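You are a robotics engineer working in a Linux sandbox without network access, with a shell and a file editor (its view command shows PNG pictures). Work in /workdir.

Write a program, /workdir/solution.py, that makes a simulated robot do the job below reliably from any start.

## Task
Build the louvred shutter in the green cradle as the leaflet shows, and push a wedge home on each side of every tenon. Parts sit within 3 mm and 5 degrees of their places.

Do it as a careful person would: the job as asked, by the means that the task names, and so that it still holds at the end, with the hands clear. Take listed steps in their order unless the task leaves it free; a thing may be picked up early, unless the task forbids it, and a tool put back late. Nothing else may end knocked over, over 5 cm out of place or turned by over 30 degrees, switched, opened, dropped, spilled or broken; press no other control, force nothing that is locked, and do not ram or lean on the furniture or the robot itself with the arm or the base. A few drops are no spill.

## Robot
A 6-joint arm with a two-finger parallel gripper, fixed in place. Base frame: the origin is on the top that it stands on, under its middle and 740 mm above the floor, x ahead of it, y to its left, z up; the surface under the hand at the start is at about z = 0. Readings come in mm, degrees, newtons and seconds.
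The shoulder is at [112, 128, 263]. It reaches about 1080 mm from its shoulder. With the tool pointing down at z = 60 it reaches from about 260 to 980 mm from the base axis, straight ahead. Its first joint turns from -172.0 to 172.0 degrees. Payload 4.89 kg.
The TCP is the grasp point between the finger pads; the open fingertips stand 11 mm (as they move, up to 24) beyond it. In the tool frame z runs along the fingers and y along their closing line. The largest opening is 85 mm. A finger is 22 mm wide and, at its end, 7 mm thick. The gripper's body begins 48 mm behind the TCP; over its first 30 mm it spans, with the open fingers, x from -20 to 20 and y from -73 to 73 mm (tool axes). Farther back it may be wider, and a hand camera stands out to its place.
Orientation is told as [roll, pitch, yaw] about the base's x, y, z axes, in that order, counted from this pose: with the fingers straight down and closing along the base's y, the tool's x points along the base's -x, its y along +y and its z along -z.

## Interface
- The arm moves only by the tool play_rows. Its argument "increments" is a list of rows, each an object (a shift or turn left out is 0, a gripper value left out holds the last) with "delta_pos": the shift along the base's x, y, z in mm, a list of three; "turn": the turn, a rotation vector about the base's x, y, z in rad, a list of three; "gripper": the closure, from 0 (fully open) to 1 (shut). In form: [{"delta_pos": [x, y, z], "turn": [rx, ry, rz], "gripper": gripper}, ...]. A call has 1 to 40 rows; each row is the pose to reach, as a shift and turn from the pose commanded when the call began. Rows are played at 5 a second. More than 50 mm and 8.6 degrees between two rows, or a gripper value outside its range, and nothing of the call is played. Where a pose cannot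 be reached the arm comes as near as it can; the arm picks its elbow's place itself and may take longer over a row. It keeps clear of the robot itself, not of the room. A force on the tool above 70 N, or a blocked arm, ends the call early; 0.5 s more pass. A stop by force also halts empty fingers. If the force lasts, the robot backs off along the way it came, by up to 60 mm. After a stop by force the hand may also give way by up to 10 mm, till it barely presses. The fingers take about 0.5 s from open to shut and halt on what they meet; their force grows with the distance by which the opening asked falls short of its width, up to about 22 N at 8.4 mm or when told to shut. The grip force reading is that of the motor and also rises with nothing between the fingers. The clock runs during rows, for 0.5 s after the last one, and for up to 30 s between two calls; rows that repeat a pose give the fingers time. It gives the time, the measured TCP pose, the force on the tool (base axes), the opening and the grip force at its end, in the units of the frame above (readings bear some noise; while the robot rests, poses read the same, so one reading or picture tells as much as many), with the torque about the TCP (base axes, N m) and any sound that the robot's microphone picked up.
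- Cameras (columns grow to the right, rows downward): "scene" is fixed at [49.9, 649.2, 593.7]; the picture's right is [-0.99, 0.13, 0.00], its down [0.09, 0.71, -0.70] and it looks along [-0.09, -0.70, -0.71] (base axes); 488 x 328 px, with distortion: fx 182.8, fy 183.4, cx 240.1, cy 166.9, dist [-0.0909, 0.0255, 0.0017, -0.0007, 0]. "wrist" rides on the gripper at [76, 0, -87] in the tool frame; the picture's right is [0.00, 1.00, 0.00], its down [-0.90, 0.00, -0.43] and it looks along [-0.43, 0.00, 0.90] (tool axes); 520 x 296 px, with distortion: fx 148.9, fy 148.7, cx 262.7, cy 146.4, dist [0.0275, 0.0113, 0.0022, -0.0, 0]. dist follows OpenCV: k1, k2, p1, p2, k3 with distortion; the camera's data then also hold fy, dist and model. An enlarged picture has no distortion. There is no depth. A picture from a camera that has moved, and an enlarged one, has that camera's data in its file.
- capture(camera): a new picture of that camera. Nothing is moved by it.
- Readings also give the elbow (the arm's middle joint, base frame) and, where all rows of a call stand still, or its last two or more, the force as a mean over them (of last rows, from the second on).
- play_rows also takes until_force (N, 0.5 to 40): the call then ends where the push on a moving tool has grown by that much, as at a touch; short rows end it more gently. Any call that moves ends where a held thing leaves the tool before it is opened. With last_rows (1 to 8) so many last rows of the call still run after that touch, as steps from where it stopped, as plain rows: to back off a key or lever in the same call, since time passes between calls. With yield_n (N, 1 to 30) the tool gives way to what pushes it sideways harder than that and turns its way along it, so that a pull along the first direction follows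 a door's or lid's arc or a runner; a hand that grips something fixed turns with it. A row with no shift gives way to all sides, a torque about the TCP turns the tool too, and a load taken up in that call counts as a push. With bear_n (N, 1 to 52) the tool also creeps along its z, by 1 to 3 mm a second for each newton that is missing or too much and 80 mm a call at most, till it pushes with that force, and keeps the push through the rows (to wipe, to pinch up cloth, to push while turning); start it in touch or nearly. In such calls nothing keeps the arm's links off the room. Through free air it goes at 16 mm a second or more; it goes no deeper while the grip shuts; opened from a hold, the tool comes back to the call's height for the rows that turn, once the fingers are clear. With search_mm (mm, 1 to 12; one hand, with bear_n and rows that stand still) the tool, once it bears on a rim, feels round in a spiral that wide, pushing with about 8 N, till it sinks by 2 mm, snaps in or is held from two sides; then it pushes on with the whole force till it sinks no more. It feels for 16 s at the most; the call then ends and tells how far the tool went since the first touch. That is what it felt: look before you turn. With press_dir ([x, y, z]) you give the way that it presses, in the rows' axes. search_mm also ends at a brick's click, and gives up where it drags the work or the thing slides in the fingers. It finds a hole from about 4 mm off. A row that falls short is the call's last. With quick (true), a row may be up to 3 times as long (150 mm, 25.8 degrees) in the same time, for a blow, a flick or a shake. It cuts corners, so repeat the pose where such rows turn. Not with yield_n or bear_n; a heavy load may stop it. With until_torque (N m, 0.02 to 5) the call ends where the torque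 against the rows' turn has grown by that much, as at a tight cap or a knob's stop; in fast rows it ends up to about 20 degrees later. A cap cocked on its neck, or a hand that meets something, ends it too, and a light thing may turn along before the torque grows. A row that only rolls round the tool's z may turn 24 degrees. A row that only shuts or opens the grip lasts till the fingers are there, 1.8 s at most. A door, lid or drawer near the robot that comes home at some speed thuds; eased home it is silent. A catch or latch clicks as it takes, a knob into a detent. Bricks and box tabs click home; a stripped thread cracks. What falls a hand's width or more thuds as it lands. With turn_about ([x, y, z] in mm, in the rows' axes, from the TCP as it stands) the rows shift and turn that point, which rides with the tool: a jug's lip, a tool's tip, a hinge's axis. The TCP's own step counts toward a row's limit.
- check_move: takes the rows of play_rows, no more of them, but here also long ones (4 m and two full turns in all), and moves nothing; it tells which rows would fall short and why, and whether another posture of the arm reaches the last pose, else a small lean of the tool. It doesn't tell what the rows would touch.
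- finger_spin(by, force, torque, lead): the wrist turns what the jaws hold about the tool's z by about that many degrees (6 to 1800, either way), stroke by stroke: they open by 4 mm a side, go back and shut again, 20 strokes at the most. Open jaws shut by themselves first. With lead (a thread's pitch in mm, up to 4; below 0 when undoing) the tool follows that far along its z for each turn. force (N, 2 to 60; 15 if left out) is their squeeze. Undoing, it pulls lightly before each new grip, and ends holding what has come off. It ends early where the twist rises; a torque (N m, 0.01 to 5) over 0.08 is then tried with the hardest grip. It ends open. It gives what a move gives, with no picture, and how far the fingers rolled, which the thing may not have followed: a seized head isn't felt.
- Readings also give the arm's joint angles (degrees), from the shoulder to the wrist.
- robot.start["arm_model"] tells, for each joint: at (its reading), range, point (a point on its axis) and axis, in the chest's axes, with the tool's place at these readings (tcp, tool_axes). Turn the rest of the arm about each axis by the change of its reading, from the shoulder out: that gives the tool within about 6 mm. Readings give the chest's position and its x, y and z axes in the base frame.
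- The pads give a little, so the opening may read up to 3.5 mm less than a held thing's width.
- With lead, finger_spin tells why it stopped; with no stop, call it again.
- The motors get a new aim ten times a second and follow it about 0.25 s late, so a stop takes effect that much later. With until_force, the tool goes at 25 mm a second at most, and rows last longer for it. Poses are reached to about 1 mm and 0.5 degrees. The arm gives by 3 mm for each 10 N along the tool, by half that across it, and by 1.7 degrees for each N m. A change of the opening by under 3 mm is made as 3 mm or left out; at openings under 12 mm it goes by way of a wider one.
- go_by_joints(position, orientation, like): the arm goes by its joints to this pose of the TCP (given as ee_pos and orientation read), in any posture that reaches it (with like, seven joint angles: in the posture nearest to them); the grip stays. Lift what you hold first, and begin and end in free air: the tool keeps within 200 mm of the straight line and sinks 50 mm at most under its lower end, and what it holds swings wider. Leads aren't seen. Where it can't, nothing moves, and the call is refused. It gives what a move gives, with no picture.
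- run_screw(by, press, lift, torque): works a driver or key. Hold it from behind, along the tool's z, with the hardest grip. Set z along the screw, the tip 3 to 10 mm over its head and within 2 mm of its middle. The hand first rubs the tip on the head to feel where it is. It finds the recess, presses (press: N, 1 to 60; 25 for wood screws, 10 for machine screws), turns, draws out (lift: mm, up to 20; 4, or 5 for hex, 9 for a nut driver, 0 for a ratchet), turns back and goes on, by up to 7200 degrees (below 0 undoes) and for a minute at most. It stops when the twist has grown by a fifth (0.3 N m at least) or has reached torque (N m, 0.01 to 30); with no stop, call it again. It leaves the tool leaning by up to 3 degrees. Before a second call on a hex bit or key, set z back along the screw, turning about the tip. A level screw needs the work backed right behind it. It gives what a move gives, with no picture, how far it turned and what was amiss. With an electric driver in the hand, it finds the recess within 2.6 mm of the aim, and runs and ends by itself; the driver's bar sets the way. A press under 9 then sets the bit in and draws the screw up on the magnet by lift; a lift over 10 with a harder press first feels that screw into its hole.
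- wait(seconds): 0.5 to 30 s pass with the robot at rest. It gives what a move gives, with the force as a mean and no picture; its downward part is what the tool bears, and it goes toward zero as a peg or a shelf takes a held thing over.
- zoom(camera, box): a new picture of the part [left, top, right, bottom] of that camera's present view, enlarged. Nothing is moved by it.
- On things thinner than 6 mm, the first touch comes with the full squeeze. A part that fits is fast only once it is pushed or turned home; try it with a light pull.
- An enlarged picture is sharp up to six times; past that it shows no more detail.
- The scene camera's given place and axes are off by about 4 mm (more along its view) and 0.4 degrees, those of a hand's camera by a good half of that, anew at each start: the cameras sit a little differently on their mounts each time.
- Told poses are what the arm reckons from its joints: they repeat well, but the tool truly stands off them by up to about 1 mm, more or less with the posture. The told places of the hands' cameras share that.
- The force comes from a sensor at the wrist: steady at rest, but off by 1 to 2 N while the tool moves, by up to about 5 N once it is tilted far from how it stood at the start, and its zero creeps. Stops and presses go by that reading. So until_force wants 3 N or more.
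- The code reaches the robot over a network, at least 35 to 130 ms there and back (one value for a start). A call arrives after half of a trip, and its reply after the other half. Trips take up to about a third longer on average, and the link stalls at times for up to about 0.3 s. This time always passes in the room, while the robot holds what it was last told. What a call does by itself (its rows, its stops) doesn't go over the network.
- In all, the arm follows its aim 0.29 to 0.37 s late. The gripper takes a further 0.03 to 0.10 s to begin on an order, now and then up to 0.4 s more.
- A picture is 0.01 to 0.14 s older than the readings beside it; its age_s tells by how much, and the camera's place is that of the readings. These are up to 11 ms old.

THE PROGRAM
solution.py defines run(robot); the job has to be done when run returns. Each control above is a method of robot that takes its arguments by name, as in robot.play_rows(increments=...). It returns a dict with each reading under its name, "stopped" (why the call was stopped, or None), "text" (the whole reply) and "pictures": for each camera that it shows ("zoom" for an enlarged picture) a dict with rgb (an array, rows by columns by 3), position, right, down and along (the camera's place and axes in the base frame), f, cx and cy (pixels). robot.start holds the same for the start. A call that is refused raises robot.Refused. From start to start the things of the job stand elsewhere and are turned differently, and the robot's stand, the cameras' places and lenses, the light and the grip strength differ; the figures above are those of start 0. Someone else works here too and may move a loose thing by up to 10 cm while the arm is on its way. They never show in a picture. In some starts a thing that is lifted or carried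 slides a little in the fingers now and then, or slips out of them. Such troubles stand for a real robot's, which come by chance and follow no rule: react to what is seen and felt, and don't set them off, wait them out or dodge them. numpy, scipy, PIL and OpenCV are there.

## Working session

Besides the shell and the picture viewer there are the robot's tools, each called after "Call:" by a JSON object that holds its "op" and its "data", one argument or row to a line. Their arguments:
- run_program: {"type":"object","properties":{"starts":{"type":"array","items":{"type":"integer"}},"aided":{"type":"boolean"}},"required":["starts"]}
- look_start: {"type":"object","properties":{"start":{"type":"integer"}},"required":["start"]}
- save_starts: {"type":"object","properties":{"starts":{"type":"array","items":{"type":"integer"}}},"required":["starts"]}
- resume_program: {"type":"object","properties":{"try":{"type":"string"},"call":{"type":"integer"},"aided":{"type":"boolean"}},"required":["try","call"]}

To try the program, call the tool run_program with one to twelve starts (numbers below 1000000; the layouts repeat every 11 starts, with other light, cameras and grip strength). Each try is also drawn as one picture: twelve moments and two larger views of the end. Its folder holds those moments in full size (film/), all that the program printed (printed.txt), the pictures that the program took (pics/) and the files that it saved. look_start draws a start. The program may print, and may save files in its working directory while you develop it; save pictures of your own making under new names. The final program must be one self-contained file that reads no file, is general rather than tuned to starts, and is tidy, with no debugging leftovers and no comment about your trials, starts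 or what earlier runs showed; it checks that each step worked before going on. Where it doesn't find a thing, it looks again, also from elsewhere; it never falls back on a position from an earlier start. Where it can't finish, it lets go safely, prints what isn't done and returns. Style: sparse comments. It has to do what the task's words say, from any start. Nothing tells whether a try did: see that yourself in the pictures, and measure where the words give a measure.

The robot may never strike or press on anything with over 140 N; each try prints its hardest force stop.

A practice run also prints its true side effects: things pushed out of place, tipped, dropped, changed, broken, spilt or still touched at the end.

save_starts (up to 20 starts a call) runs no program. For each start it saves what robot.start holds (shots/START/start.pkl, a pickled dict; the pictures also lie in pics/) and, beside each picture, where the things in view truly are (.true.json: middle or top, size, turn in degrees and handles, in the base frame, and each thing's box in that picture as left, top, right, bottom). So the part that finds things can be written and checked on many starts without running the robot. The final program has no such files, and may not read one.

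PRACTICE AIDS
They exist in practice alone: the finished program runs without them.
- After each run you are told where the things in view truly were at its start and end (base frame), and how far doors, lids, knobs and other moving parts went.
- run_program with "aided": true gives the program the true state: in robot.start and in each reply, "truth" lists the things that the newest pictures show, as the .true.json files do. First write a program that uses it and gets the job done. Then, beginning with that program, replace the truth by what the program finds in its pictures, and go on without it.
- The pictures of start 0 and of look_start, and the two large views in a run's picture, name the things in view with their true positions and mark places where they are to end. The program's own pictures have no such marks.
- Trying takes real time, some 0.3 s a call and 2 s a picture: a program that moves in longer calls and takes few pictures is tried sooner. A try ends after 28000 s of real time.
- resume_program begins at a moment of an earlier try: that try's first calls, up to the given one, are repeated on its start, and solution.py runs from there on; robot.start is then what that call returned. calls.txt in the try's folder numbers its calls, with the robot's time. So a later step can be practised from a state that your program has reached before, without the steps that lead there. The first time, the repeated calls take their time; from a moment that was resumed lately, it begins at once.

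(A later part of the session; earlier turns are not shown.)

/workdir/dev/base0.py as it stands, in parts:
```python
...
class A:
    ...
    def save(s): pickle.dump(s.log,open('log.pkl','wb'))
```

View /workdir/pics/m.png

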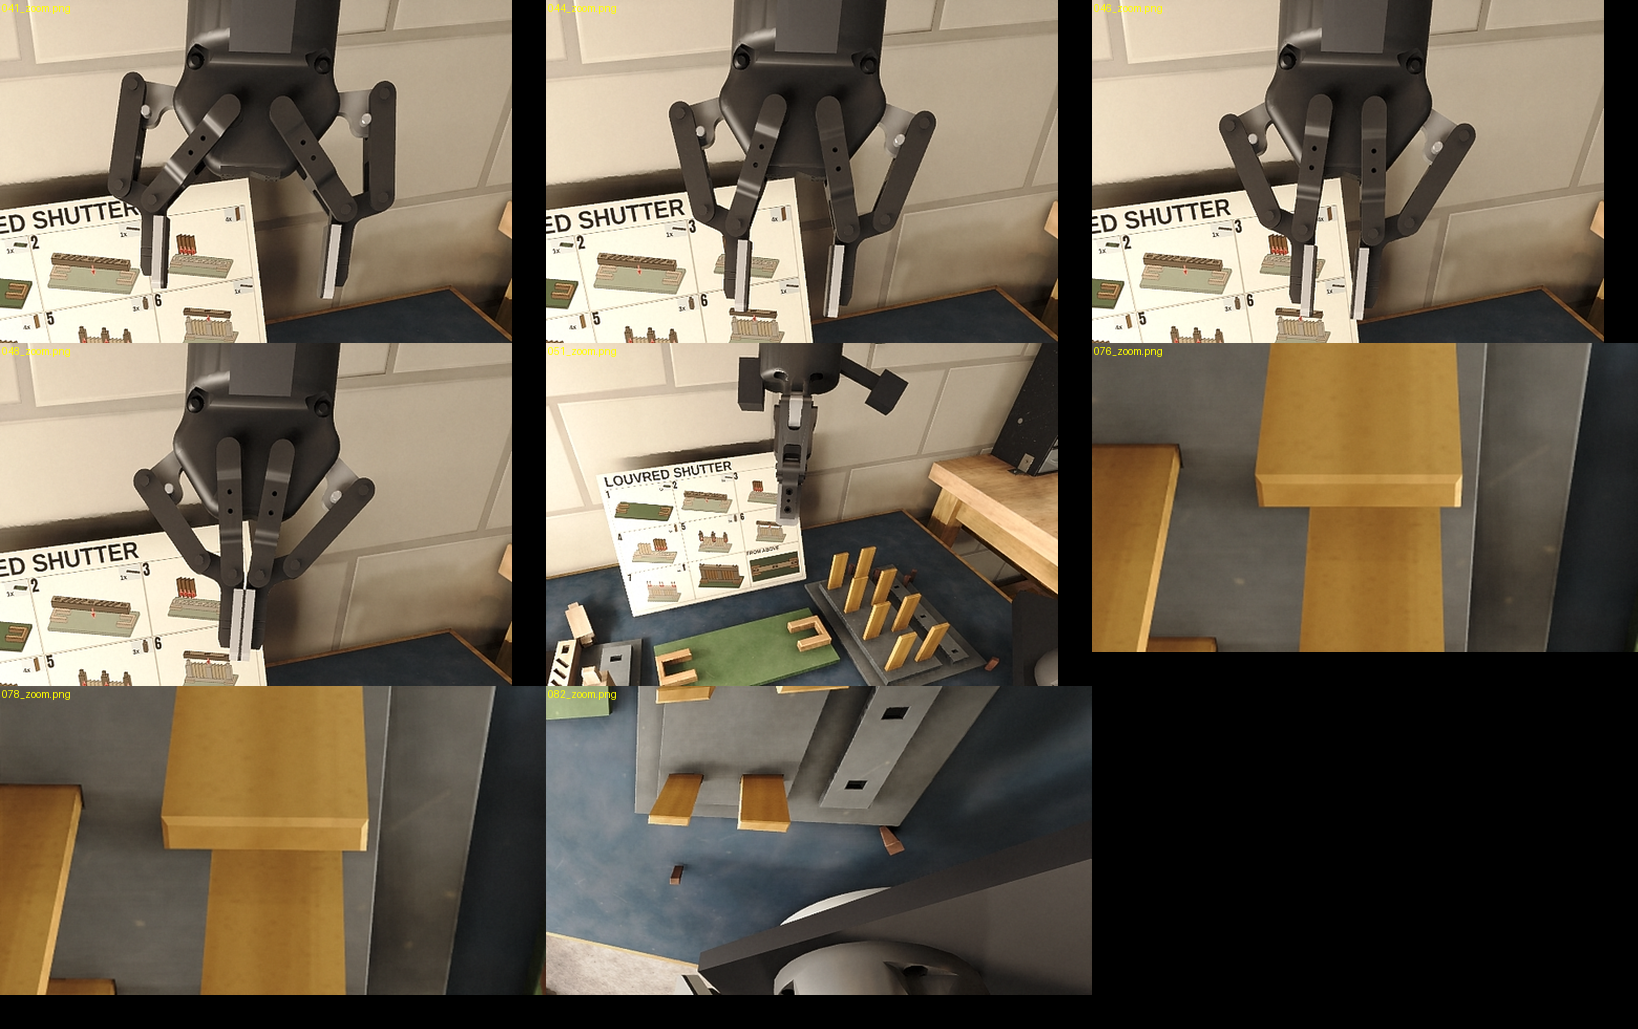

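```bash
cd /workdir; cat > dev/a_geom.py <<'E'
"""Builds the louvred shutter: lower stile, slats, rails, upper stile, wedges."""
import itertools

import cv2
import numpy as np
from scipy import ndimage
from scipy.spatial.transform import Rotation

# ---------------------------------------------------------------- geometry

X, Y, Z = np.eye(3)
DOWN = np.diag([-1.0, 1.0, -1.0])
CORNERS = np.array(list(itertools.product((-1.0, 1.0), repeat=3)))


def vec(*values):
    return np.array(values, float)


def norm(v):
    return float(np.linalg.norm(v))


def unit(v):
    return np.asarray(v, float) / max(norm(v), 1e-12)


def cross(a, b):
    return vec(a[1] * b[2] - a[2] * b[1], a[2] * b[0] - a[0] * b[2], a[0] * b[1] - a[1] * b[0])


def exp_rot(w):
    return cv2.Rodrigues(np.array(w, float))[0]


def log_rot(R):
    return Rotation.from_matrix(R).as_rotvec()


def rot(axis, degrees):
    return exp_rot(unit(axis) * np.radians(degrees))


def angle(a, b):
    return float(np.degrees(np.arccos(np.clip(unit(a) @ unit(b), -1, 1))))


def heading(v):
    return float(np.degrees(np.arctan2(v[1], v[0])))


def pose(p=(0, 0, 0), R=None):
    T = np.eye(4)
    T[:3, 3] = p
    if R is not None:
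        T[:3, :3] = R
    return T


def level(x, y, z, yaw=0.0):
    return pose((x, y, z), rot(Z, yaw))


def inv(T):
    return pose(-T[:3, :3].T @ T[:3, 3], T[:3, :3].T)


def apply(T, points):
    return np.asarray(points, float) @ T[:3, :3].T + T[:3, 3]


def shifted(T, d):
    return pose(T[:3, 3] + d, T[:3, :3])


def turned(T, R, about):
    return pose(about + R @ (T[:3, 3] - about), R @ T[:3, :3])


def apart(A, B):
    """Distance (mm) and angle (degrees) between two poses."""
    cosine = (np.trace(A[:3, :3].T @ B[:3, :3]) - 1) / 2
    return norm(A[:3, 3] - B[:3, 3]), float(np.degrees(np.arccos(np.clip(cosine, -1, 1))))


def between(A, B, step=45.0, turn=8.0):
    """Evenly spaced poses after A, up to B."""
    d, w = B[:3, 3] - A[:3, 3], log_rot(B[:3, :3] @ A[:3, :3].T)
    n = max(1, int(np.ceil(max(norm(d) / step, np.degrees(norm(w)) / turn))))
    return [pose(A[:3, 3] + d * k / n, exp_rot(w * k / n) @ A[:3, :3]) for k in range(1, n + 1)]


class Boxes:
    """A set of oriented boxes: centres, axes (as columns) and half sizes."""

    def __init__(self, centres=(), axes=(), halves=()):
        self.c = np.array(centres, float).reshape(-1, 3)
        self.a = np.array(axes, float).reshape(-1, 3, 3)
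        self.h = np.array(halves, float).reshape(-1, 3)

    @staticmethod
    def spans(*spans):
        s = np.array(spans, float).reshape(-1, 3, 2)
        return Boxes(s.mean(2), [np.eye(3)] * len(s), np.abs(s[..., 1] - s[..., 0]) / 2)

    @staticmethod
    def join(sets):
        sets = list(sets) + [Boxes()]
        return Boxes(*(np.concatenate([getattr(s, k) for s in sets]) for k in "cah"))

    def __add__(self, other):
        return Boxes.join([self, other])

    def at(self, T):
        return Boxes(apply(T, self.c), T[:3, :3] @ self.a, self.h)

    def grown(self, by):
        return Boxes(self.c, self.a, self.h + by)

    def corners(self):
        return self.c[:, None] + np.einsum("nij,nkj->nki", self.a, CORNERS * self.h[:, None])

    def gap(self, other, far=40.0):
        """A lower bound on the distance between the sets (separating axes), at most far."""
        if not len(self.c) or not len(other.c):
            return far
        reach = [np.einsum("nij,nj->ni", np.abs(s.a), s.h) for s in (self, other)]
        d = other.c[None] - self.c[:, None]
        i, j = np.nonzero((np.abs(d) - reach[0][:, None] - reach[1][None]).max(2) < far)
        if not len(i):
            return far
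        a, b = self.a[i].transpose(0, 2, 1), other.a[j].transpose(0, 2, 1)
        mixed = np.cross(a[:, :, None], b[:, None]).reshape(-1, 9, 3)
        length = np.linalg.norm(mixed, axis=2, keepdims=True)
        mixed = np.where(length > 1e-3, mixed / np.maximum(length, 1e-3), a[:, :1])
        axes = np.concatenate([a, b, mixed], 1)
        room = (np.abs(axes @ d[i, j][..., None]) - np.abs(axes @ self.a[i]) @ self.h[i][..., None]
                - np.abs(axes @ other.a[j]) @ other.h[j][..., None])
        return min(far, float(room.max(1).min()))

    def hide(self, eye, points, slack=0.6):
        """Which of the points lie behind a box, seen from the eye."""
        if not len(self.c) or not len(points):
            return np.zeros(len(points), bool)
        rays = points - eye
        length = np.linalg.norm(rays, axis=1)
        d = (rays / length[:, None]) @ self.a
        d = np.where(np.abs(d) < 1e-9, 1e-9, d)
        o = np.einsum("nij,ni->nj", self.a, eye - self.c)[:, None]
        one, two = (-self.h[:, None] - o) / d, (self.h[:, None] - o) / d
        near, far = np.minimum(one, two).max(2), np.maximum(one, two).min(2)
        return ((near < far) & (near > 0) & (near < length - slack)).any(0)


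# ---------------------------------------------------------------- the robot's shape

SHOULDER = vec(60, 0, 263)
UPPER_ARM, FOREARM, SIDE, WRIST, HAND = 425.0, 392.0, 134.0, 100.0, 242.1
JOINT_LOW = vec(-165, -90, 9, -62, 14, -172)
JOINT_HIGH = vec(165, 108, 161, 268, 166, 172)
FULL_OPENING = 85.0
LENS = pose((76, 0, -87), np.array([[0, 1, 0], [-0.90261, 0, -0.43046], [-0.43046, 0, 0.90261]]).T)
STAND = Boxes.spans((-140, 140, -140, 140, 80, 102), (-100, 100, -100, 100, 0, 80))


def joints_for(T):
    """Joint angles (degrees) for a tool pose, elbow up; None where it is out of range."""
    t = T[:3, 2]
    w = T[:3, 3] - HAND * t - SHOULDER
    rho = np.hypot(w[0], w[1])
    if rho <= SIDE + 1:
        return None
    q1 = np.arctan2(w[1], w[0]) - np.arcsin(SIDE / rho)
    out, left = vec(np.cos(q1), np.sin(q1), 0), vec(-np.sin(q1), np.cos(q1), 0)
    a = unit(cross(t, left))
    w = w - WRIST * a
    r, z = w @ out, w[2]
    bend = (r * r + z * z - UPPER_ARM ** 2 - FOREARM ** 2) / (2 * UPPER_ARM * FOREARM)
    if abs(bend) > 1:
        return None
    q3 = np.arccos(bend)
    q2 = np.arctan2(r, z) - np.arctan2(FOREARM * np.sin(q3), UPPER_ARM + FOREARM * bend)
    q4 = (q2 + q3 - np.arctan2(-a[2], a @ out) + 1.33) % (2 * np.pi) - 1.33
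    q6 = np.arctan2(-cross(t, a) @ T[:3, 0], -a @ T[:3, 0])
    q = np.degrees([q1, q2, q3, q4, np.arccos(np.clip(t @ left, -1, 1)), q6])
    return q if (q >= JOINT_LOW).all() and (q <= JOINT_HIGH).all() else None


def arm_frames(q):
    """The tool's pose and the arm's links (as boxes) at these joint angles."""
    q1, q2, q3, q4, q5, q6 = np.radians(q)
    out, left = vec(np.cos(q1), np.sin(q1), 0), vec(-np.sin(q1), np.cos(q1), 0)
    upper, fore = (out * np.sin(b) + Z * np.cos(b) for b in (q2, q2 + q3))
    a = out * np.cos(q2 + q3 - q4) - Z * np.sin(q2 + q3 - q4)
    t = cross(left, a) * np.sin(q5) + left * np.cos(q5)
    x = -a * np.cos(q6) - cross(t, a) * np.sin(q6)
    elbow = SHOULDER + UPPER_ARM * upper
    wrist = elbow + FOREARM * fore
    neck = wrist + SIDE * left + WRIST * a
    links = [(SHOULDER + 138 * left + upper * 212, upper, left, (275, 58, 58)),
             (elbow + 7 * left + fore * 196, fore, left, (240, 48, 48)),
             (wrist + 40 * left, left, a, (92, 42, 42)),
             (neck - 55 * a, a, left, (100, 42, 42)),
             (neck + 25 * t, t, a, (80, 42, 42))]
    boxes = Boxes([k[0] for k in links], [np.array([k[1], k[2], cross(k[1], k[2])]).T for k in links],
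                  [k[3] for k in links])
    return pose(neck + HAND * t, np.array([x, cross(t, x), t]).T), boxes


def tip_reach(width):
    """How far the fingertips stand beyond the TCP."""
    return np.sqrt(57.5 ** 2 - (width / 2 - 5.7) ** 2) - 33.0


def finger_boxes(width):
    tip, h = tip_reach(width), width / 2
    steps = [(11, 7.5, 0, 38), (8, 15.5, 6, 14), (8, 19, 14, 24), (11, 25, 24, 38), (20, 31, 38, 58)]
    return Boxes.spans(*[(-x, x, s * h, s * (h + y), tip - a, tip - b) for s in (-1, 1) for x, y, a, b in steps])


def palm_boxes(width):
    wide = 62 + 11 * width / FULL_OPENING
    return Boxes.spans((-20, 20, -wide, wide, -95, tip_reach(width) - 58), (-39, 39, -44, 44, -145, -72),
                       (35, 104, -24, 24, -132, -78), (-62, -35, -20, 20, -128, -72))


def hand_boxes(width):
    return finger_boxes(width) + palm_boxes(width)

E
cat > dev/dbg.py <<'E'
import pickle,glob,sys,os,json
import numpy as np, cv2
from PIL import Image
def proj(pic,P):
    M=np.array([pic['right'],pic['down'],pic['along']]); d=(np.asarray(P,float)-pic['position'])@M.T
    x,y=d[...,0]/d[...,2],d[...,1]/d[...,2]
    if 'dist' in pic:
        k1,k2,p1,p2,k3=pic['dist']; r2=x*x+y*y; k=1+k1*r2+k2*r2*r2
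        x,y=x*k+2*p1*x*y+p2*(r2+2*x*x),y*k+p1*(r2+2*y*y)+2*p2*x*y
    return np.stack([pic['cx']+pic['f']*x,pic['cy']+pic.get('fy',pic['f'])*y],-1)
def back(pic,uv,z):
    uv=np.array(uv,float).reshape(-1,1,2)
    K=np.array([[pic['f'],0,pic['cx']],[0,pic.get('fy',pic['f']),pic['cy']],[0,0,1]])
    n=cv2.undistortPoints(uv,K,np.array(pic.get('dist',np.zeros(5)),float)).reshape(-1,2)
    d=n[:,:1]*pic['right']+n[:,1:]*pic['down']+pic['along']
    return pic['position']+d*((z-pic['position'][2])/d[:,2:])
def big(pic,s=2): return cv2.resize(np.ascontiguousarray(pic['rgb']),None,fx=s,fy=s,interpolation=cv2.INTER_CUBIC)
def drawboxes(im,pic,B,s=2,col=(0,255,0)):
    for c in B.corners():
        if ((c-pic['position'])@pic['along']).min()<10: continue
        uv=(proj(pic,c)+.5)*s-.5
        if np.abs(uv).max()>1e4: continue
        for i in range(8):
            for b in (1,2,4):
                if not i&b: cv2.line(im,tuple(np.round(uv[i]*8).astype(int)),tuple(np.round(uv[i|b]*8).astype(int)),col,1,cv2.LINE_AA,3)
def tile(ims,cols,out):
    H=max(i.shape[0] for i in ims);W=max(i.shape[1] for i in ims); rows=(len(ims)+cols-1)//cols
    o=np.zeros((H*rows,W*cols,3),np.uint8)
    for k,i in enumerate(ims):
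        if i.ndim==2: i=np.dstack([i]*3)
        o[k//cols*H:k//cols*H+i.shape[0],k%cols*W:k%cols*W+i.shape[1]]=i
    Image.fromarray(o).save(out)
def start(s): return pickle.load(open(f'/workdir/shots/{s}/start.pkl','rb'))
E
cat > dev/t1.py <<'E'
from a_geom import *
from dbg import *
ims=[]
for s in (0,3,4,6):
    d=start(s); o=d['orientation']; T=pose(d['ee_pos'],rot(Z,o[2])@rot(Y,o[1])@rot(X,o[0])@DOWN)
    q=joints_for(T); print(q.round(1),d['arm_model']['at']); T2,B=arm_frames(q); print(apart(T,T2))
    if s in (3,4):
        pic=d['pictures']['scene']; im=big(pic,1.6); drawboxes(im,pic,STAND,1.6); drawboxes(im,pic,B,1.6,(255,0,0)); ims.append(im)
print(joints_for(pose([347.9, 17.0, 309.4],rot(Z,136.8)@rot(Y,-21.7)@rot(X,-23.9)@DOWN)@pose(R=rot(Z,-5))))
print(joints_for(pose([200.6,305.7,239.9],rot(Z,138)@rot(Y,-4.6)@DOWN)))
L=pickle.load(open('../runs/009_start7/log.pkl','rb'))
for k in (1,4):
    e=L[k]; im=big(e['pic'],1.6); drawboxes(im,e['pic'],hand_boxes(e['w']).at(pose(e['p'],e['R'])),1.6); ims.append(im)
tile(ims,2,'../pics/m.png')
E
cd dev; python3 t1.py
```

```text
[-22.3   3.3 103.5 106.8  90.  -22.3] [-22.29, 3.31, 0.0, 103.5, 106.82, 90.01, -22.33]
(1.2710574864626038e-13, 0.0)
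[ 36.5   7.6 110.  117.7  90.   36.5] [36.53, 7.62, 0.0, 110.05, 117.72, 89.99, 36.5]
(1.797546735911271e-13, 0.0)
[-13.6 -17.5 119.7 102.   90.  -13.5] [-13.63, -17.56, 0.0, 119.7, 102.08, 90.02, -13.56]
(6.355287432313019e-14, 0.0)
[ 31.9 -10.3 125.6 115.3  90.4  31.6] [31.84, -10.33, 0.0, 125.61, 115.26, 90.35, 31.54]
(1.797546735911271e-13, 0.0)
[-47.90785313 -28.90507005 130.68857843  78.23832041  67.91202317
 170.27928887]
[ 38.22939621 -20.01077727 137.30517597 116.51212777  85.46686316
 -99.80156634]
```

View /workdir/pics/m.png

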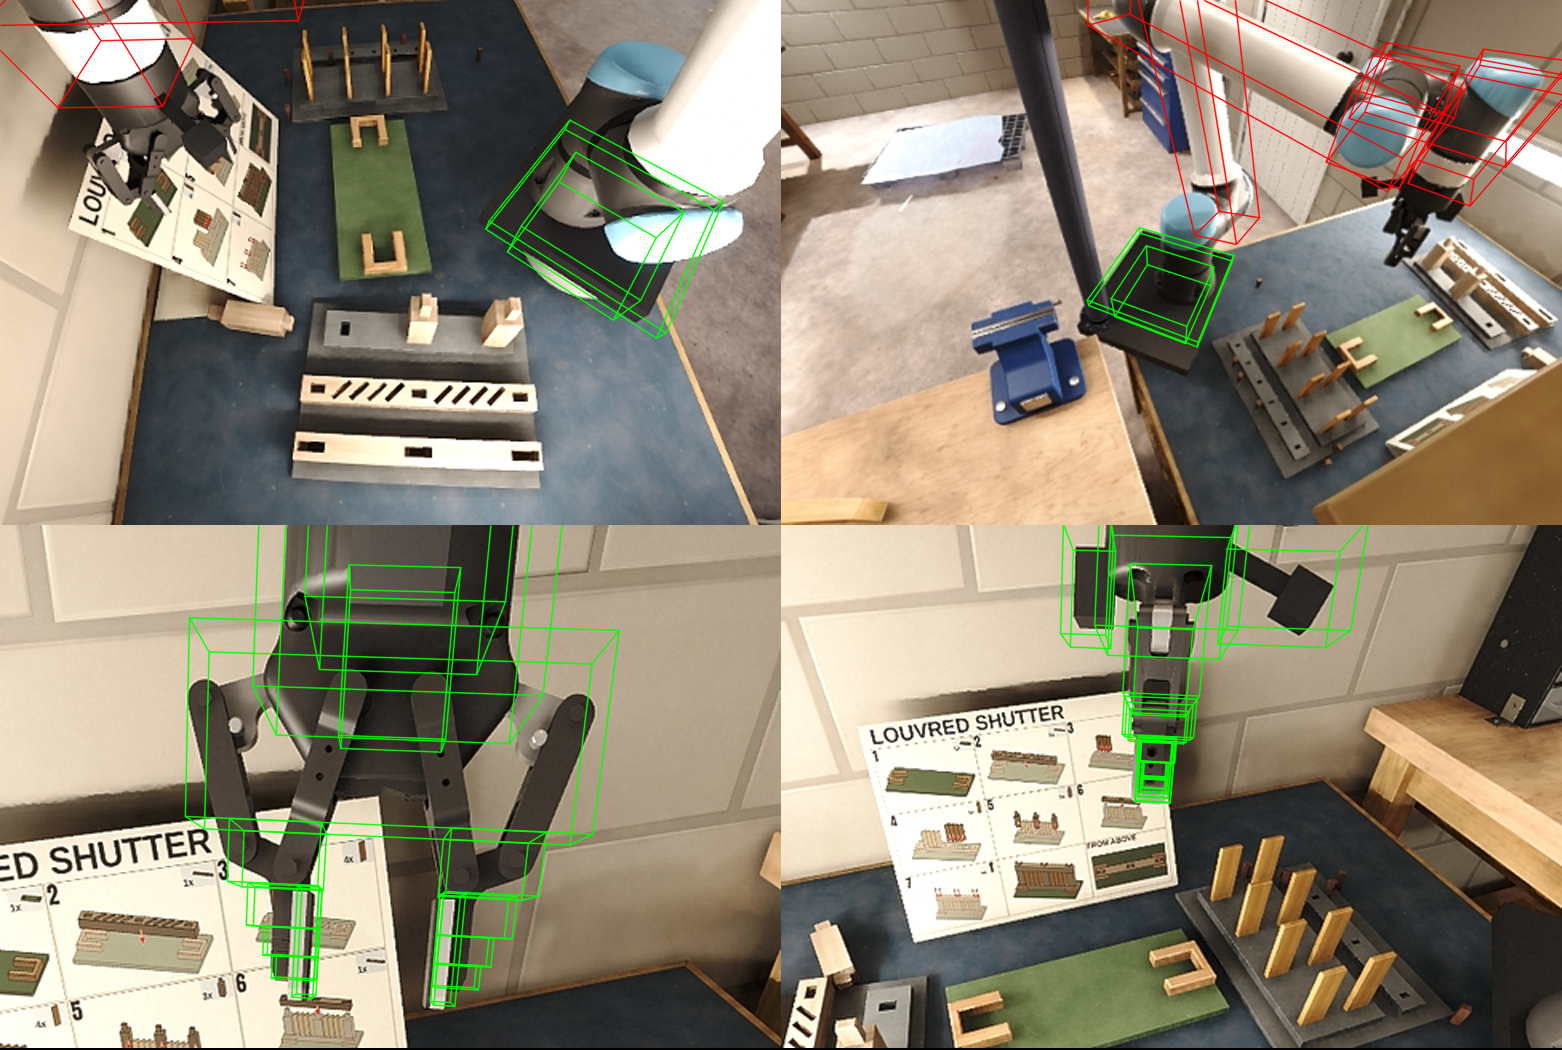

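```bash
cd /workdir/dev; cat > t2.py <<'E'
from a_geom import *
from dbg import *
p4=start(4)['pictures']['scene']; p3=start(3)['pictures']['scene']
for z in (80,100):
    print(back(p4,[(255,232.5),(282.5,160),(225,142.5),(187.5,203),(195,203)],z).round(),back(p3,[(300,137.5)],z).round())
ims=[]
for s in (4,6,10,0,8,9):
    pic=start(s)['pictures']['scene']; im=big(pic,1); drawboxes(im,pic,Boxes.spans((-140,150,-230,140,80,100),(-150,-90,-220,-160,100,900)),1); ims.append(im)
tile(ims,3,'../pics/m.png')
E
python3 t2.py
cat > e3.py <<'E'
import pickle,re
def run(robot):
    r=robot.start; o=r['orientation']; T0=pose(r['ee_pos'],rot(Z,o[2])@rot(Y,o[1])@rot(X,o[0])@DOWN)
    out=[]
    for az in (-70,-35,0,45,90,110):
      for z in (15,120,250):
        for lean,side,q6 in ((0,0,0),(0,0,165),(0,0,-90),(25,0,165),(45,0,165),(25,0,90),(15,-20,165)):
            o=rot(Z,az)@X; l=cross(Z,o)
            R=rot(o,side)@rot(l,lean)@rot(Z,az-20-q6)@DOWN
            path=[pose(vec(60,0,0)+o*500+Z*300,rot(Z,az-20-q6/2)@DOWN)]+[pose(vec(60,0,0)+o*r+Z*z,R) for r in range(400,40,-10)]
            rows=[dict(delta_pos=list(map(float,T[:3,3]-T0[:3,3])),turn=list(map(float,log_rot(T[:3,:3]@T0[:3,:3].T)))) for T in path]
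            try: t=robot.check_move(increments=rows)['text']
            except robot.Refused as e: t='REF '+str(e)
            m=re.search(r'\(row (\d+): ([^;]*)',t)
            k=int(m.group(1)) if m else None
            q=joints_for(path[k-2]) if k and k>1 else None
            out.append((az,z,lean,side,q6,k,path,t))
            print(az,z,lean,side,q6,'last ok rho',None if k is None else 400-10*(k-3),m.group(2) if m else t,None if q is None else q.round())
    pickle.dump(out,open('log.pkl','wb'))
E
cat a_geom.py e3.py > ../solution.py
```

```text
[[ 146. -203.   80.]
 [ 139.  157.   80.]
 [-143.  159.   80.]
 [-125. -195.   80.]
 [ -99. -184.   80.]] [[154. 132.  80.]]
[[ 148. -212.  100.]
 [ 141.  138.  100.]
 [-132.  140.  100.]
 [-115. -204.  100.]
 [ -90. -193.  100.]] [[150. 146. 100.]]
```

View /workdir/pics/m.png

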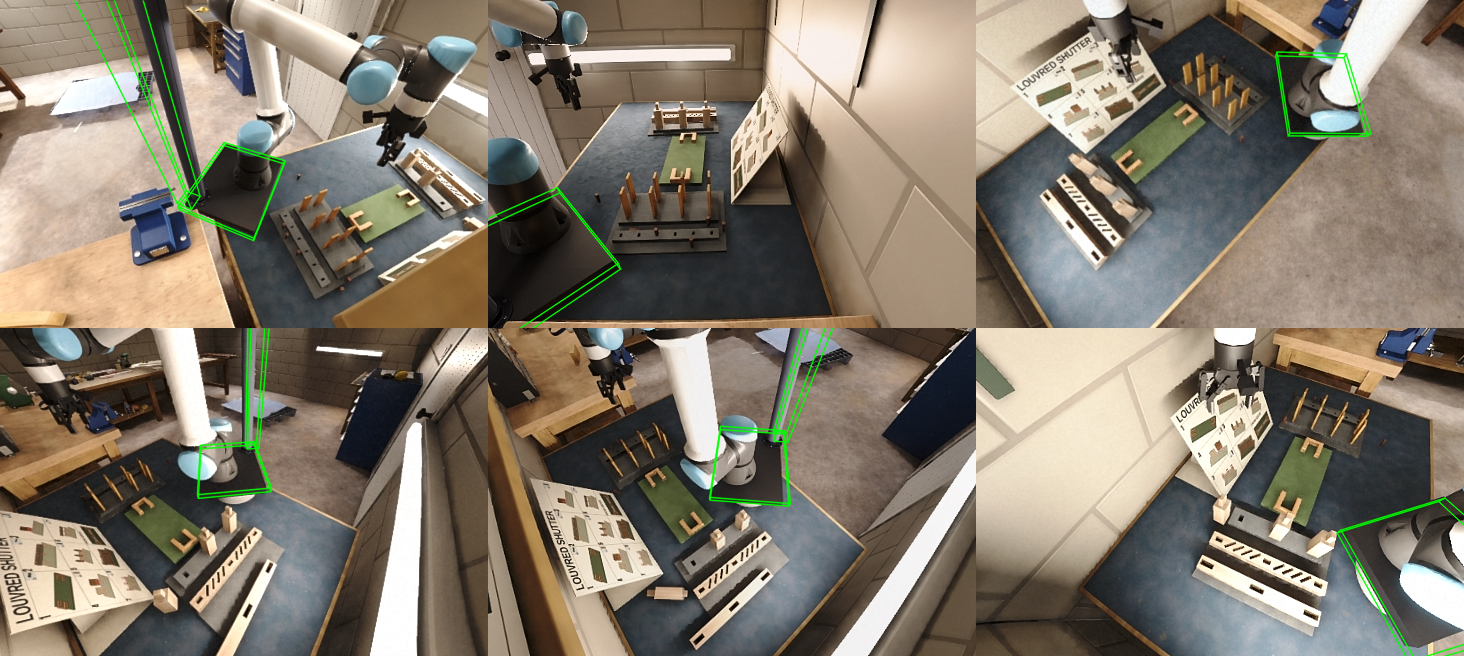

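Call:
{"op": "run_program", "data": {
  "starts": [7]
}}

```text
start 7: the program ran to its end; ended at 17 s after 126 calls; force stops 0; side effects: none; picture: runs/010_start7/film.png
truly, at the start (base frame, mm): lower stile middle [832.0, 387.0, 23.0], turned -53.0 degrees; upper stile middle [891.0, 431.0, 23.0], turned -53.0 degrees; tenoned rail middle [692.0, 419.0, 76.0], turned -143.0 degrees; tenoned rail middle [759.0, 331.0, 76.0], turned -143.0 degrees; tenoned rail middle [959.0, 205.0, 17.0], turned -122.0 degrees; oak slat middle [336.0, 25.0, 64.0], turned -135.0 degrees; oak slat middle [288.0, -23.0, 64.0], turned -135.0 degrees; oak slat middle [392.0, -32.0, 64.0], turned -135.0 degrees; oak slat middle [344.0, -80.0, 64.0], turned -135.0 degrees; oak slat middle [449.0, -88.0, 64.0], turned -135.0 degrees; oak slat middle [401.0, -136.0, 64.0], turned -135.0 degrees; oak slat middle [506.0, -145.0, 64.0], turned -135.0 degrees; oak slat middle [457.0, -193.0, 64.0], turned -135.0 degrees; small walnut wedge middle [164.0, -72.0, 17.0], turned -92.0 degrees; small walnut wedge middle [248.0, 104.0, 17.0], turned -38.0 degrees; small walnut wedge middle [357.0, -237.0, 25.0], turned -122.0 degrees
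truly, at the end (base frame, mm): lower stile middle [832.0, 387.0, 23.0], turned -53.0 degrees; upper stile middle [891.0, 431.0, 23.0], turned -53.0 degrees; tenoned rail middle [692.0, 419.0, 76.0], turned -143.0 degrees; tenoned rail middle [759.0, 331.0, 76.0], turned -143.0 degrees; tenoned rail middle [959.0, 205.0, 17.0], turned -122.0 degrees; oak slat middle [336.0, 25.0, 64.0], turned -135.0 degrees; oak slat middle [288.0, -23.0, 64.0], turned -135.0 degrees; oak slat middle [392.0, -32.0, 64.0], turned -135.0 degrees; oak slat middle [344.0, -80.0, 64.0], turned -135.0 degrees; oak slat middle [449.0, -88.0, 64.0], turned -135.0 degrees; oak slat middle [401.0, -136.0, 64.0], turned -135.0 degrees; oak slat middle [506.0, -145.0, 64.0], turned -135.0 degrees; oak slat middle [457.0, -193.0, 64.0], turned -135.0 degrees; small walnut wedge middle [164.0, -72.0, 17.0], turned -92.0 degrees; small walnut wedge middle [248.0, 104.0, 17.0], turned -38.0 degrees; small walnut wedge middle [357.0, -237.0, 25.0], turned -122.0 degrees
he robot's body None
90 120 0 0 165 last ok rho 420 the arm would meet the robot's body None
90 120 0 0 -90 last ok rho 420 the arm would meet the robot's body None
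90 120 25 0 165 last ok rho 420 the arm would meet the robot's body None
90 120 45 0 165 last ok rho 420 the arm would meet the robot's body None
90 120 25 0 90 last ok rho 420 the arm would meet the robot's body None
90 120 15 -20 165 last ok rho 420 the arm would meet the robot's body None
90 250 0 0 0 last ok rho 420 the arm would meet the robot's body None
90 250 0 0 165 last ok rho 420 the arm would meet the robot's body None
90 250 0 0 -90 last ok rho 420 the arm would meet the robot's body None
90 250 25 0 165 last ok rho 420 the arm would meet the robot's body None
90 250 45 0 165 last ok rho 420 the arm would meet the robot's body None
90 250 25 0 90 last ok rho 420 the arm would meet the robot's body None
90 250 15 -20 165 last ok rho 420 the arm would meet the robot's body None
110 15 0 0 0 last ok rho 420 the arm would meet the robot's body None
110 15 0 0 165 last ok rho 420 the arm would meet the robot's body None
110 15 0 0 -90 last ok rho 420 the arm would meet the robot's body None
110 15 25 0 165 last ok rho 420 the arm would meet the robot's body None
110 15 45 0 165 last ok rho 420 the arm would meet the robot's body None
110 15 25 0 90 last ok rho 420 the arm would meet the robot's body None
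110 15 15 -20 165 last ok rho 420 the arm would meet the robot's body None
110 120 0 0 0 last ok rho 420 the arm would meet the robot's body None
110 120 0 0 165 last ok rho 420 the arm would meet the robot's body None
110 120 0 0 -90 last ok rho 420 the arm would meet the robot's body None
110 120 25 0 165 last ok rho 420 the arm would meet the robot's body None
110 120 45 0 165 last ok rho 420 the arm would meet the robot's body None
110 120 25 0 90 last ok rho 420 the arm would meet the robot's body None
110 120 15 -20 165 last ok rho 420 the arm would meet the robot's body None
110 250 0 0 0 last ok rho 420 the arm would meet the robot's body None
110 250 0 0 165 last ok rho 420 the arm would meet the robot's body None
110 250 0 0 -90 last ok rho 420 the arm would meet the robot's body None
110 250 25 0 165 last ok rho 420 the arm would meet the robot's body None
110 250 45 0 165 last ok rho 420 the arm would meet the robot's body None
110 250 25 0 90 last ok rho 420 the arm would meet the robot's body None
110 250 15 -20 165 last ok rho 420 the arm would meet the robot's body None
```

```bash
cd /workdir; head -64 runs/010_start7/printed.txt | sed 's/last ok rho//; s/the arm would meet//; s/ (1 is at the shoulder)//' | cut -c1-110
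```

```text
-70 15 0 0 0  310  the robot's body [-96.  25. 155. 180.  90.  -6.]
-70 15 0 0 165  410 joint 6 at its end [-86.   2. 109. 112.  90.  87.]
-70 15 0 0 -90  310  the robot's body [-96.  25. 155. 180.  90. -96.]
-70 15 25 0 165  410 joint 6 at its end [-86.   2. 109. 112.  90.  87.]
-70 15 45 0 165  410 joint 6 at its end [-86.   2. 109. 112.  90.  87.]
-70 15 25 0 90  280  the robot's body [-91.  23. 142. 142.  99.  91.]
-70 15 15 -20 165  400 joint 6 at its end None
-70 120 0 0 0  260  the robot's body [-101.  -16.  158.  142.   90.  -11.]
-70 120 0 0 165  410 joint 6 at its end [-86.   2. 109. 112.  90.  87.]
-70 120 0 0 -90  260  the robot's body [-101.  -16.  158.  142.   90. -101.]
-70 120 25 0 165  410 joint 6 at its end [-86.   2. 109. 112.  90.  87.]
-70 120 45 0 165  410 joint 6 at its end [-86.   2. 109. 112.  90.  87.]
-70 120 25 0 90  200  the robot's body [-96.  -9. 150. 118. 101.  86.]
-70 120 15 -20 165  400 joint 6 at its end None
-70 250 0 0 0  180  the robot's body [-118.  -61.  148.   87.   90.  -28.]
-70 250 0 0 165  410 joint 6 at its end [-86.   2. 109. 112.  90.  87.]
-70 250 0 0 -90  210  the robot's body [-110.  -51.  147.   96.   90. -110.]
-70 250 25 0 165  410 joint 6 at its end [-86.   2. 109. 112.  90.  87.]
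-70 250 45 0 165  410 joint 6 at its end [-86.   2. 109. 112.  90.  87.]
-70 250 25 0 90  140  the robot's body [-104.  -40.  142.   81.  104.   79.]
-70 250 15 -20 165  400 joint 6 at its end None
-35 15 0 0 0  290  the robot's body [-63.  25. 158. 183.  90.  -8.]
-35 15 0 0 165  410 joint 6 at its end [-51.   2. 109. 112.  90.  87.]
-35 15 0 0 -90  290  the robot's body [-63.  25. 158. 183.  90. -98.]
-35 15 25 0 165  410 joint 6 at its end [-51.   2. 109. 112.  90.  87.]
-35 15 45 0 165  410 joint 6 at its end [-51.   2. 109. 112.  90.  87.]
-35 15 25 0 90  180  the robot's body [-63.  19. 158. 155. 102.  84.]
-35 15 15 -20 165  400 joint 6 at its end None
-35 120 0 0 0  260  the robot's body [-66. -16. 158. 142.  90. -11.]
-35 120 0 0 165  410 joint 6 at its end [-51.   2. 109. 112.  90.  87.]
-35 120 0 0 -90  260  the robot's body [ -66.  -16.  158.  142.   90. -101.]
-35 120 25 0 165  410 joint 6 at its end [-51.   2. 109. 112.  90.  87.]
-35 120 45 0 165  410 joint 6 at its end [-51.   2. 109. 112.  90.  87.]
-35 120 25 0 90  150  the robot's body [-67. -20. 157. 115. 103.  80.]
-35 120 15 -20 165  400 joint 6 at its end None
-35 250 0 0 0  180  the robot's body [-83. -61. 148.  87.  90. -28.]
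-35 250 0 0 165  410 joint 6 at its end [-51.   2. 109. 112.  90.  87.]
-35 250 0 0 -90  210  the robot's body [ -75.  -51.  147.   96.   90. -110.]
-35 250 25 0 165  410 joint 6 at its end [-51.   2. 109. 112.  90.  87.]
-35 250 45 0 165  410 joint 6 at its end [-51.   2. 109. 112.  90.  87.]
-35 250 25 0 90  140  the robot's body [-69. -40. 142.  81. 104.  79.]
-35 250 15 -20 165  400 joint 6 at its end None
0 15 0 0 0  290  the robot's body [-28.  25. 158. 183.  90.  -8.]
0 15 0 0 165  410 joint 6 at its end [-16.   2. 109. 112.  90.  87.]
0 15 0 0 -90  290  the robot's body [-28.  25. 158. 183.  90. -98.]
0 15 25 0 165  410 joint 6 at its end [-16.   2. 109. 112.  90.  87.]
0 15 45 0 165  410 joint 6 at its end [-16.   2. 109. 112.  90.  87.]
0 15 25 0 90  180  the robot's body [-28.  19. 158. 155. 102.  84.]
0 15 15 -20 165  400 joint 6 at its end None
0 120 0 0 0  260  the robot's body [-31. -16. 158. 142.  90. -11.]
0 120 0 0 165  410 joint 6 at its end [-16.   2. 109. 112.  90.  87.]
0 120 0 0 -90  260  the robot's body [ -31.  -16.  158.  142.   90. -101.]
0 120 25 0 165  410 joint 6 at its end [-16.   2. 109. 112.  90.  87.]
0 120 45 0 165  410 joint 6 at its end [-16.   2. 109. 112.  90.  87.]
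0 120 25 0 90  150  the robot's body [-32. -20. 157. 115. 103.  80.]
0 120 15 -20 165  400 joint 6 at its end None
0 250 0 0 0  180  the robot's body [-48. -61. 148.  87.  90. -28.]
0 250 0 0 165  410 joint 6 at its end [-16.   2. 109. 112.  90.  87.]
0 250 0 0 -90  210  the robot's body [ -40.  -51.  147.   96.   90. -110.]
0 250 25 0 165  410 joint 6 at its end [-16.   2. 109. 112.  90.  87.]
0 250 45 0 165  410 joint 6 at its end [-16.   2. 109. 112.  90.  87.]
0 250 25 0 90  140  the robot's body [-34. -40. 142.  81. 104.  79.]
0 250 15 -20 165  400 joint 6 at its end None
45 15 0 0 0  290  the robot's body [ 17.  25. 158. 183.  90.  -8.]
```

```bash
cd /workdir/dev; cat > e3.py <<'E'
import pickle,re
def run(robot):
    r=robot.start; o=r['orientation']; T0=pose(r['ee_pos'],rot(Z,o[2])@rot(Y,o[1])@rot(X,o[0])@DOWN)
    out=[]; rng=np.random.default_rng(0); q0=joints_for(T0)
    for n in range(420):
        az=rng.uniform(-75,125) if n%2 else rng.uniform(40,125); z=rng.choice([20,40,120,200,300,400])
        o=rot(Z,az)@X; l=cross(Z,o); q6=rng.uniform(-150,150)
        R=rot(o,rng.normal(0,15))@rot(l,rng.uniform(-15,50))@rot(Z,az-20-q6)@DOWN
        scan=[pose(vec(60,0,0)+o*r+Z*z,R) for r in range(400,60,-12)]
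        qs=[joints_for(T) for T in scan]
        if qs[0] is None: continue
        k=next((i for i,q in enumerate(qs) if q is None),len(qs)); scan=scan[:k]
        qm=vec(qs[0][0],10,90,100,90,qs[0][5]); qa=vec(q0[0],10,90,100,90,q0[5])
        lead=[arm_frames(q)[0] for q in [qa]+[qa+(qm-qa)*k/6 for k in range(1,7)]+[qm+(qs[0]-qm)*k/3 for k in (1,2)]]
        path=lead+scan
        rows=[dict(delta_pos=list(map(float,T[:3,3]-T0[:3,3])),turn=list(map(float,log_rot(T[:3,:3]@T0[:3,:3].T)))) for T in path]
        try: t=robot.check_move(increments=rows)['text']
        except robot.Refused as e: t='REF '+str(e)
        m=re.search(r'\(row (\d+): ([^;]*)',t)
        out.append((int(m.group(1)) if m else None,len(lead),path,t))
    pickle.dump(out,open('log.pkl','wb'))
E
cat a_geom.py e3.py > ../solution.py
```

```text
(no output)
```

Call:
{"op": "run_program", "data": {
  "starts": [10]
}}

```text
start 10: the program ran to its end; ended at 23 s after 420 calls; force stops 0; side effects: none; picture: runs/011_start10/film.png
truly, at the start (base frame, mm): lower stile middle [823.0, 377.0, 23.0], turned -42.0 degrees; upper stile middle [872.0, 432.0, 23.0], turned -42.0 degrees; tenoned rail middle [679.0, 382.0, 76.0], turned -132.0 degrees; tenoned rail middle [761.0, 308.0, 76.0], turned -132.0 degrees; tenoned rail middle [843.0, 235.0, 76.0], turned -132.0 degrees; oak slat middle [336.0, 25.0, 64.0], turned -135.0 degrees; oak slat middle [288.0, -23.0, 64.0], turned -135.0 degrees; oak slat middle [392.0, -32.0, 64.0], turned -135.0 degrees; oak slat middle [344.0, -80.0, 64.0], turned -135.0 degrees; oak slat middle [449.0, -88.0, 64.0], turned -135.0 degrees; oak slat middle [401.0, -136.0, 64.0], turned -135.0 degrees; oak slat middle [506.0,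 -145.0, 64.0], turned -135.0 degrees; oak slat middle [457.0, -193.0, 64.0], turned -135.0 degrees; small walnut wedge middle [579.0, -160.0, 3.0], turned 135.0 degrees; small walnut wedge middle [360.0, -166.0, 25.0], turned 120.0 degrees; small walnut wedge middle [359.0, -264.0, 25.0], turned 81.0 degrees
truly, at the end (base frame, mm): lower stile middle [823.0, 377.0, 23.0], turned -42.0 degrees; upper stile middle [872.0, 432.0, 23.0], turned -42.0 degrees; tenoned rail middle [679.0, 382.0, 76.0], turned -132.0 degrees; tenoned rail middle [761.0, 308.0, 76.0], turned -132.0 degrees; tenoned rail middle [843.0, 235.0, 76.0], turned -132.0 degrees; oak slat middle [336.0, 25.0, 64.0], turned -135.0 degrees; oak slat middle [288.0, -23.0, 64.0], turned -135.0 degrees; oak slat middle [392.0, -32.0, 64.0], turned -135.0 degrees; oak slat middle [344.0, -80.0, 64.0], turned -135.0 degrees; oak slat middle [449.0, -88.0, 64.0], turned -135.0 degrees; oak slat middle [401.0, -136.0, 64.0], turned -135.0 degrees; oak slat middle [506.0, -145.0, 64.0], turned -135.0 degrees; oak slat middle [457.0, -193.0, 64.0], turned -135.0 degrees; small walnut wedge middle [579.0, -160.0, 3.0], turned 135.0 degrees; small walnut wedge middle [360.0, -166.0, 25.0], turned 120.0 degrees; small walnut wedge middle [359.0, -264.0, 25.0], turned 81.0 degrees
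```

```bash
cd /workdir/dev; cat > t3.py <<'E'
from a_geom import *
import pickle,re,collections
out=pickle.load(open('../runs/011_start10/log.pkl','rb'))
print(len(out),collections.Counter([(None if k is None else k<=n, re.sub(r'\d+','',t.split('(row')[-1].split(';')[0])[:40]) for k,n,p,t in out]))
def segd(a,b,c,d):
    s=np.linspace(0,1,30)[:,None]; P=a+(b-a)*s; u=d-c; t=np.clip((P-c)@u/(u@u),0,1)[:,None]
    return np.linalg.norm(P-c-u*t,axis=1).min()
def feats(T):
    q=joints_for(T); _,B=arm_frames(q)
    pole=Boxes.spans((-120,-110,-195,-185,100,1200)); H=hand_boxes(85).at(T)
    sub=lambda B,i:Boxes(B.c[i],B.a[i],B.h[i])
    base=Boxes.spans((0,120,-60,60,100,330)).at(pose()); plate=Boxes.spans((-145,145,-215,145,80,100))
    return dict(q3=q[2],pole=sub(B,[0,1]).gap(pole,200),hup=H.gap(sub(B,[0]),200),wup=sub(B,[2,3,4]).gap(sub(B,[0]),200),hbase=H.gap(base,200),wbase=sub(B,[2,3,4]).gap(base,200),hplate=H.gap(plate,200),wplate=sub(B,[2,3,4]).gap(plate,200),hfore=H.gap(sub(B,[1]),200),w3fore=sub(B,[4]).gap(sub(B,[1]),200)),q
ok=[];bad=[]
for k,n,p,t in out:
    last=len(p) if k is None else k-1
    if last>n:
        for T in p[max(n,last-3):last]: ok.append(feats(T)[0])
    if k is not None and k>n+1: bad.append(feats(p[k-1]))
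keys=list(ok[0]); 
for k in keys:
    v=np.array([f[k] for f in ok]); print(k,np.percentile(v,[0,2,10] if k!='q3' else [100,98,90]).round())
pickle.dump((ok,bad),open('/tmp/f.pkl','wb'))
th=dict(pole=32,hup=8,wup=5,hbase=15,wbase=10,hplate=15,wplate=15,hfore=5,w3fore=0)
n=0
for f,q in bad:
    why=[k for k in th if f[k]<th[k]]+(['q3'] if f['q3']>157 else [])
    if not why:
        n+=1
        if n<25: print(q.round(),[int(v) for v in f.values()])
print(n,len(bad))
E
python3 t3.py
```

```text
420 Counter({(False, " : the arm would meet the robot's body"): 328, (None, 'every row is in reach'): 49, (True, ' : joint  at its end ( is at the shoulde'): 39, (True, " : the arm would meet the robot's body"): 3, (False, ' : joint  at its end ( is at the shoulde'): 1})
q3 [160. 159. 158.]
pole [23. 46. 60.]
hup [-20.   3.  23.]
wup [12. 17. 27.]
hbase [-15.  13.  31.]
wbase [-5.  8. 23.]
hplate [-22. -11.   2.]
wplate [41. 57. 83.]
hfore [ 5. 21. 33.]
w3fore [ 8. 14. 21.]
[ 54. -18. 125.  89. 103. -90.] [124, 61, 157, 195, 147, 200, 200, 200, 36, 24]
[110.  -2. 148. 139. 107.  54.] [148, 44, 140, 86, 117, 75, 50, 146, 67, 30]
[ 45. -18. 124.  75.  86. 109.] [124, 64, 109, 199, 155, 197, 186, 200, 84, 38]
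[ 56. -17. 113.  46.  99.  32.] [113, 62, 103, 200, 109, 200, 200, 200, 67, 33]
[100.  -7. 101.  58.  93. 127.] [101, 38, 191, 200, 181, 200, 200, 200, 80, 35]
[ 77. -14. 144. 139.  95.  61.] [144, 45, 182, 113, 200, 96, 140, 200, 79, 35]
[ 78. -14. 108.  86.  91. 114.] [107, 39, 200, 200, 200, 200, 200, 200, 59, 35]
[107.  -4. 131. 100. 104. -45.] [130, 36, 157, 171, 145, 163, 100, 200, 31, 31]
[  68.  -17.  109.   83.   83. -108.] [109, 38, 200, 200, 200, 200, 200, 200, 67, 36]
[ 62. -17. 111.  52. 107.  40.] [111, 47, 143, 200, 131, 200, 200, 200, 63, 28]
[108.  -3. 102.  51. 108. 123.] [101, 41, 167, 200, 170, 200, 200, 200, 58, 28]
[106.  -4. 148. 131. 105.  83.] [148, 38, 121, 83, 109, 66, 23, 152, 56, 32]
[ 77. -16. 140.  93. 106.  66.] [140, 32, 51, 125, 71, 132, 89, 200, 41, 19]
[ 79. -13. 108.  81. 108. -18.] [107, 45, 200, 200, 200, 200, 200, 200, 39, 21]
[ 70. -17. 110.  83.  75.  21.] [110, 32, 200, 200, 200, 200, 200, 200, 89, 27]
[ 64. -11. 139.  81.  97. -77.] [139, 93, 11, 133, 55, 138, 63, 194, 57, 31]
[ 93. -10. 120.  78. 106. 109.] [119, 33, 155, 200, 141, 200, 200, 200, 54, 24]
[ 65. -18. 146. 136.  89.  47.] [146, 33, 144, 99, 192, 67, 130, 200, 89, 36]
[ 80. -14. 125. 111. 107.  17.] [125, 37, 200, 197, 200, 162, 200, 200, 36, 32]
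[-92. -41. 135.  69.  75.  13.] [135, 122, 11, 136, 61, 113, 178, 200, 93, 34]
[ 88. -11. 122.  68. 100. -37.] [121, 38, 108, 200, 117, 200, 188, 200, 48, 30]
[  64.  -14.  155.  113.  108. -106.] [155, 64, 13, 37, 23, 23, 20, 145, 49, 32]
[ 40. -21. 128.  68. 104.  42.] [127, 43, 81, 184, 48, 173, 159, 200, 62, 27]
[ 53. -17. 139.  92.  89.  25.] [139, 64, 62, 129, 101, 132, 100, 200, 53, 36]
84 310
```

```bash
cd /workdir/dev; cat > t4.py <<'E'
exec(open('t3.py').read().split('ok=[]')[0])
ok=[];bad=[]
for k,n,p,t in out:
    last=len(p) if k is None else k-1
    if last>n:
        for T in p[max(n,last-2):last]: ok.append(feats(T))
    if k is not None and k>n+1: bad.append(feats(p[k-1]))
th=dict(hup=20,wup=22,hbase=22,wbase=22,hplate=8,hfore=15)
why=lambda f:[k for k in th if f[k]<th[k]]+(['q3'] if f['q3']>157 else [])
B=np.array([q for f,q in bad if not why(f)]); O=np.array([q for f,q in ok])
def dist(Q,px,py,a,b):
    q1,q2=np.radians(Q[:,0]),np.radians(Q[:,1]); r=425*np.sin(q2)
    d=np.array([px-60,py]); pr=d[0]*np.cos(q1)+d[1]*np.sin(q1); pl=-d[0]*np.sin(q1)+d[1]*np.cos(q1)
    return np.hypot(pr-r,pl-np.clip(pl,a,b))
best=[]
for px in range(-135,-90,5):
  for py in range(-215,-160,5):
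    for a in (-30,-15,0,7,20):
      for b in (120,138,160):
        do,db=dist(O,px,py,a,b),dist(B,px,py,a,b); t=do.min(); best.append(((db<t+1).sum(),t,px,py,a,b))
best.sort(reverse=True); print(len(B),best[:3]); _,t,px,py,a,b=best[0]
for f,q in bad:
    if not why(f) and dist(q[None],px,py,a,b)[0]>t+4: print(q.round(),[int(v) for v in f.values()],dist(q[None],px,py,a,b).round())
E
python3 t4.py | tail -25
```

```text
[ 57. -17. 129. 121.  97.  82.] [129, 61, 200, 185, 200, 144, 200, 200, 56, 36] [128.]
[ 95.  -8. 121.  64. 101. -25.] [120, 39, 101, 200, 110, 200, 183, 200, 44, 30] [124.]
[ -27.  -13.  154.  114.  107. -124.] [153, 200, 36, 44, 35, 27, 38, 184, 55, 33] [273.]
[ 61. -17. 111.  48.  91.  61.] [111, 53, 103, 200, 132, 200, 200, 200, 80, 36] [128.]
[ 62. -16. 111.  72. 117.  81.] [111, 52, 200, 200, 168, 200, 200, 200, 34, 13] [129.]
[ 54. -17. 110.  51.  97. 103.] [110, 74, 117, 200, 145, 200, 200, 200, 55, 34] [131.]
[ 61. -17. 111.  52. 108. 145.] [111, 52, 122, 200, 135, 200, 200, 200, 60, 27] [128.]
[ 78. -14. 107.  69. 109.  36.] [107, 45, 200, 200, 190, 200, 200, 200, 55, 23] [128.]
[ 77. -14. 142. 131.  79.  89.] [142, 42, 168, 118, 200, 94, 135, 200, 74, 32] [126.]
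[ 59. -17. 109.  76.  97. -59.] [108, 56, 200, 200, 200, 200, 200, 200, 55, 32] [127.]
[105.  -5. 117.  74. 114. -20.] [117, 39, 170, 200, 147, 200, 180, 200, 29, 16] [125.]
[-108.    5.  142.  107.   71. -138.] [141, 62, 89, 115, 134, 116, 39, 126, 95, 21] [230.]
[ 92.  -9. 103.  61. 100.  20.] [103, 42, 200, 200, 200, 200, 200, 200, 62, 31] [126.]
[ 41. -19. 125.  82.  97. 119.] [124, 54, 129, 195, 147, 188, 200, 200, 58, 31] [128.]
[ 61. -17. 109.  55.  94.  41.] [109, 52, 141, 200, 150, 200, 200, 200, 80, 35] [128.]
[ 60. -16. 126.  64. 102. -25.] [126, 57, 64, 186, 92, 192, 175, 200, 44, 30] [130.]
[ 41. -18. 112.  87.  72.  -8.] [112, 68, 200, 200, 200, 200, 200, 200, 79, 22] [132.]
[ 93.  -9. 121.  66. 104. -25.] [121, 41, 104, 200, 109, 200, 188, 200, 41, 28] [125.]
[  37.  -20.  111.   61.   95. -127.] [110, 55, 154, 200, 121, 200, 200, 200, 75, 34] [129.]
[112.  -2. 115.  72. 110. 102.] [114, 39, 170, 200, 149, 200, 200, 200, 43, 20] [125.]
[ 40. -21. 143.  89. 103.  49.] [142, 37, 34, 113, 37, 109, 73, 200, 44, 24] [122.]
[ 63. -17. 114.  44. 101. -55.] [114, 43, 79, 200, 104, 200, 200, 200, 32, 33] [123.]
[103.  -6. 151. 123. 112. -70.] [150, 36, 75, 64, 54, 54, 14, 133, 28, 29] [122.]
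[  48.  -18.  140.   92.   97. -119.] [140, 55, 40, 124, 77, 126, 97, 200, 47, 30] [126.]
[  38.  -21.  134.  130.   95. -130.] [134, 37, 200, 164, 200, 125, 200, 200, 79, 36] [125.]
```

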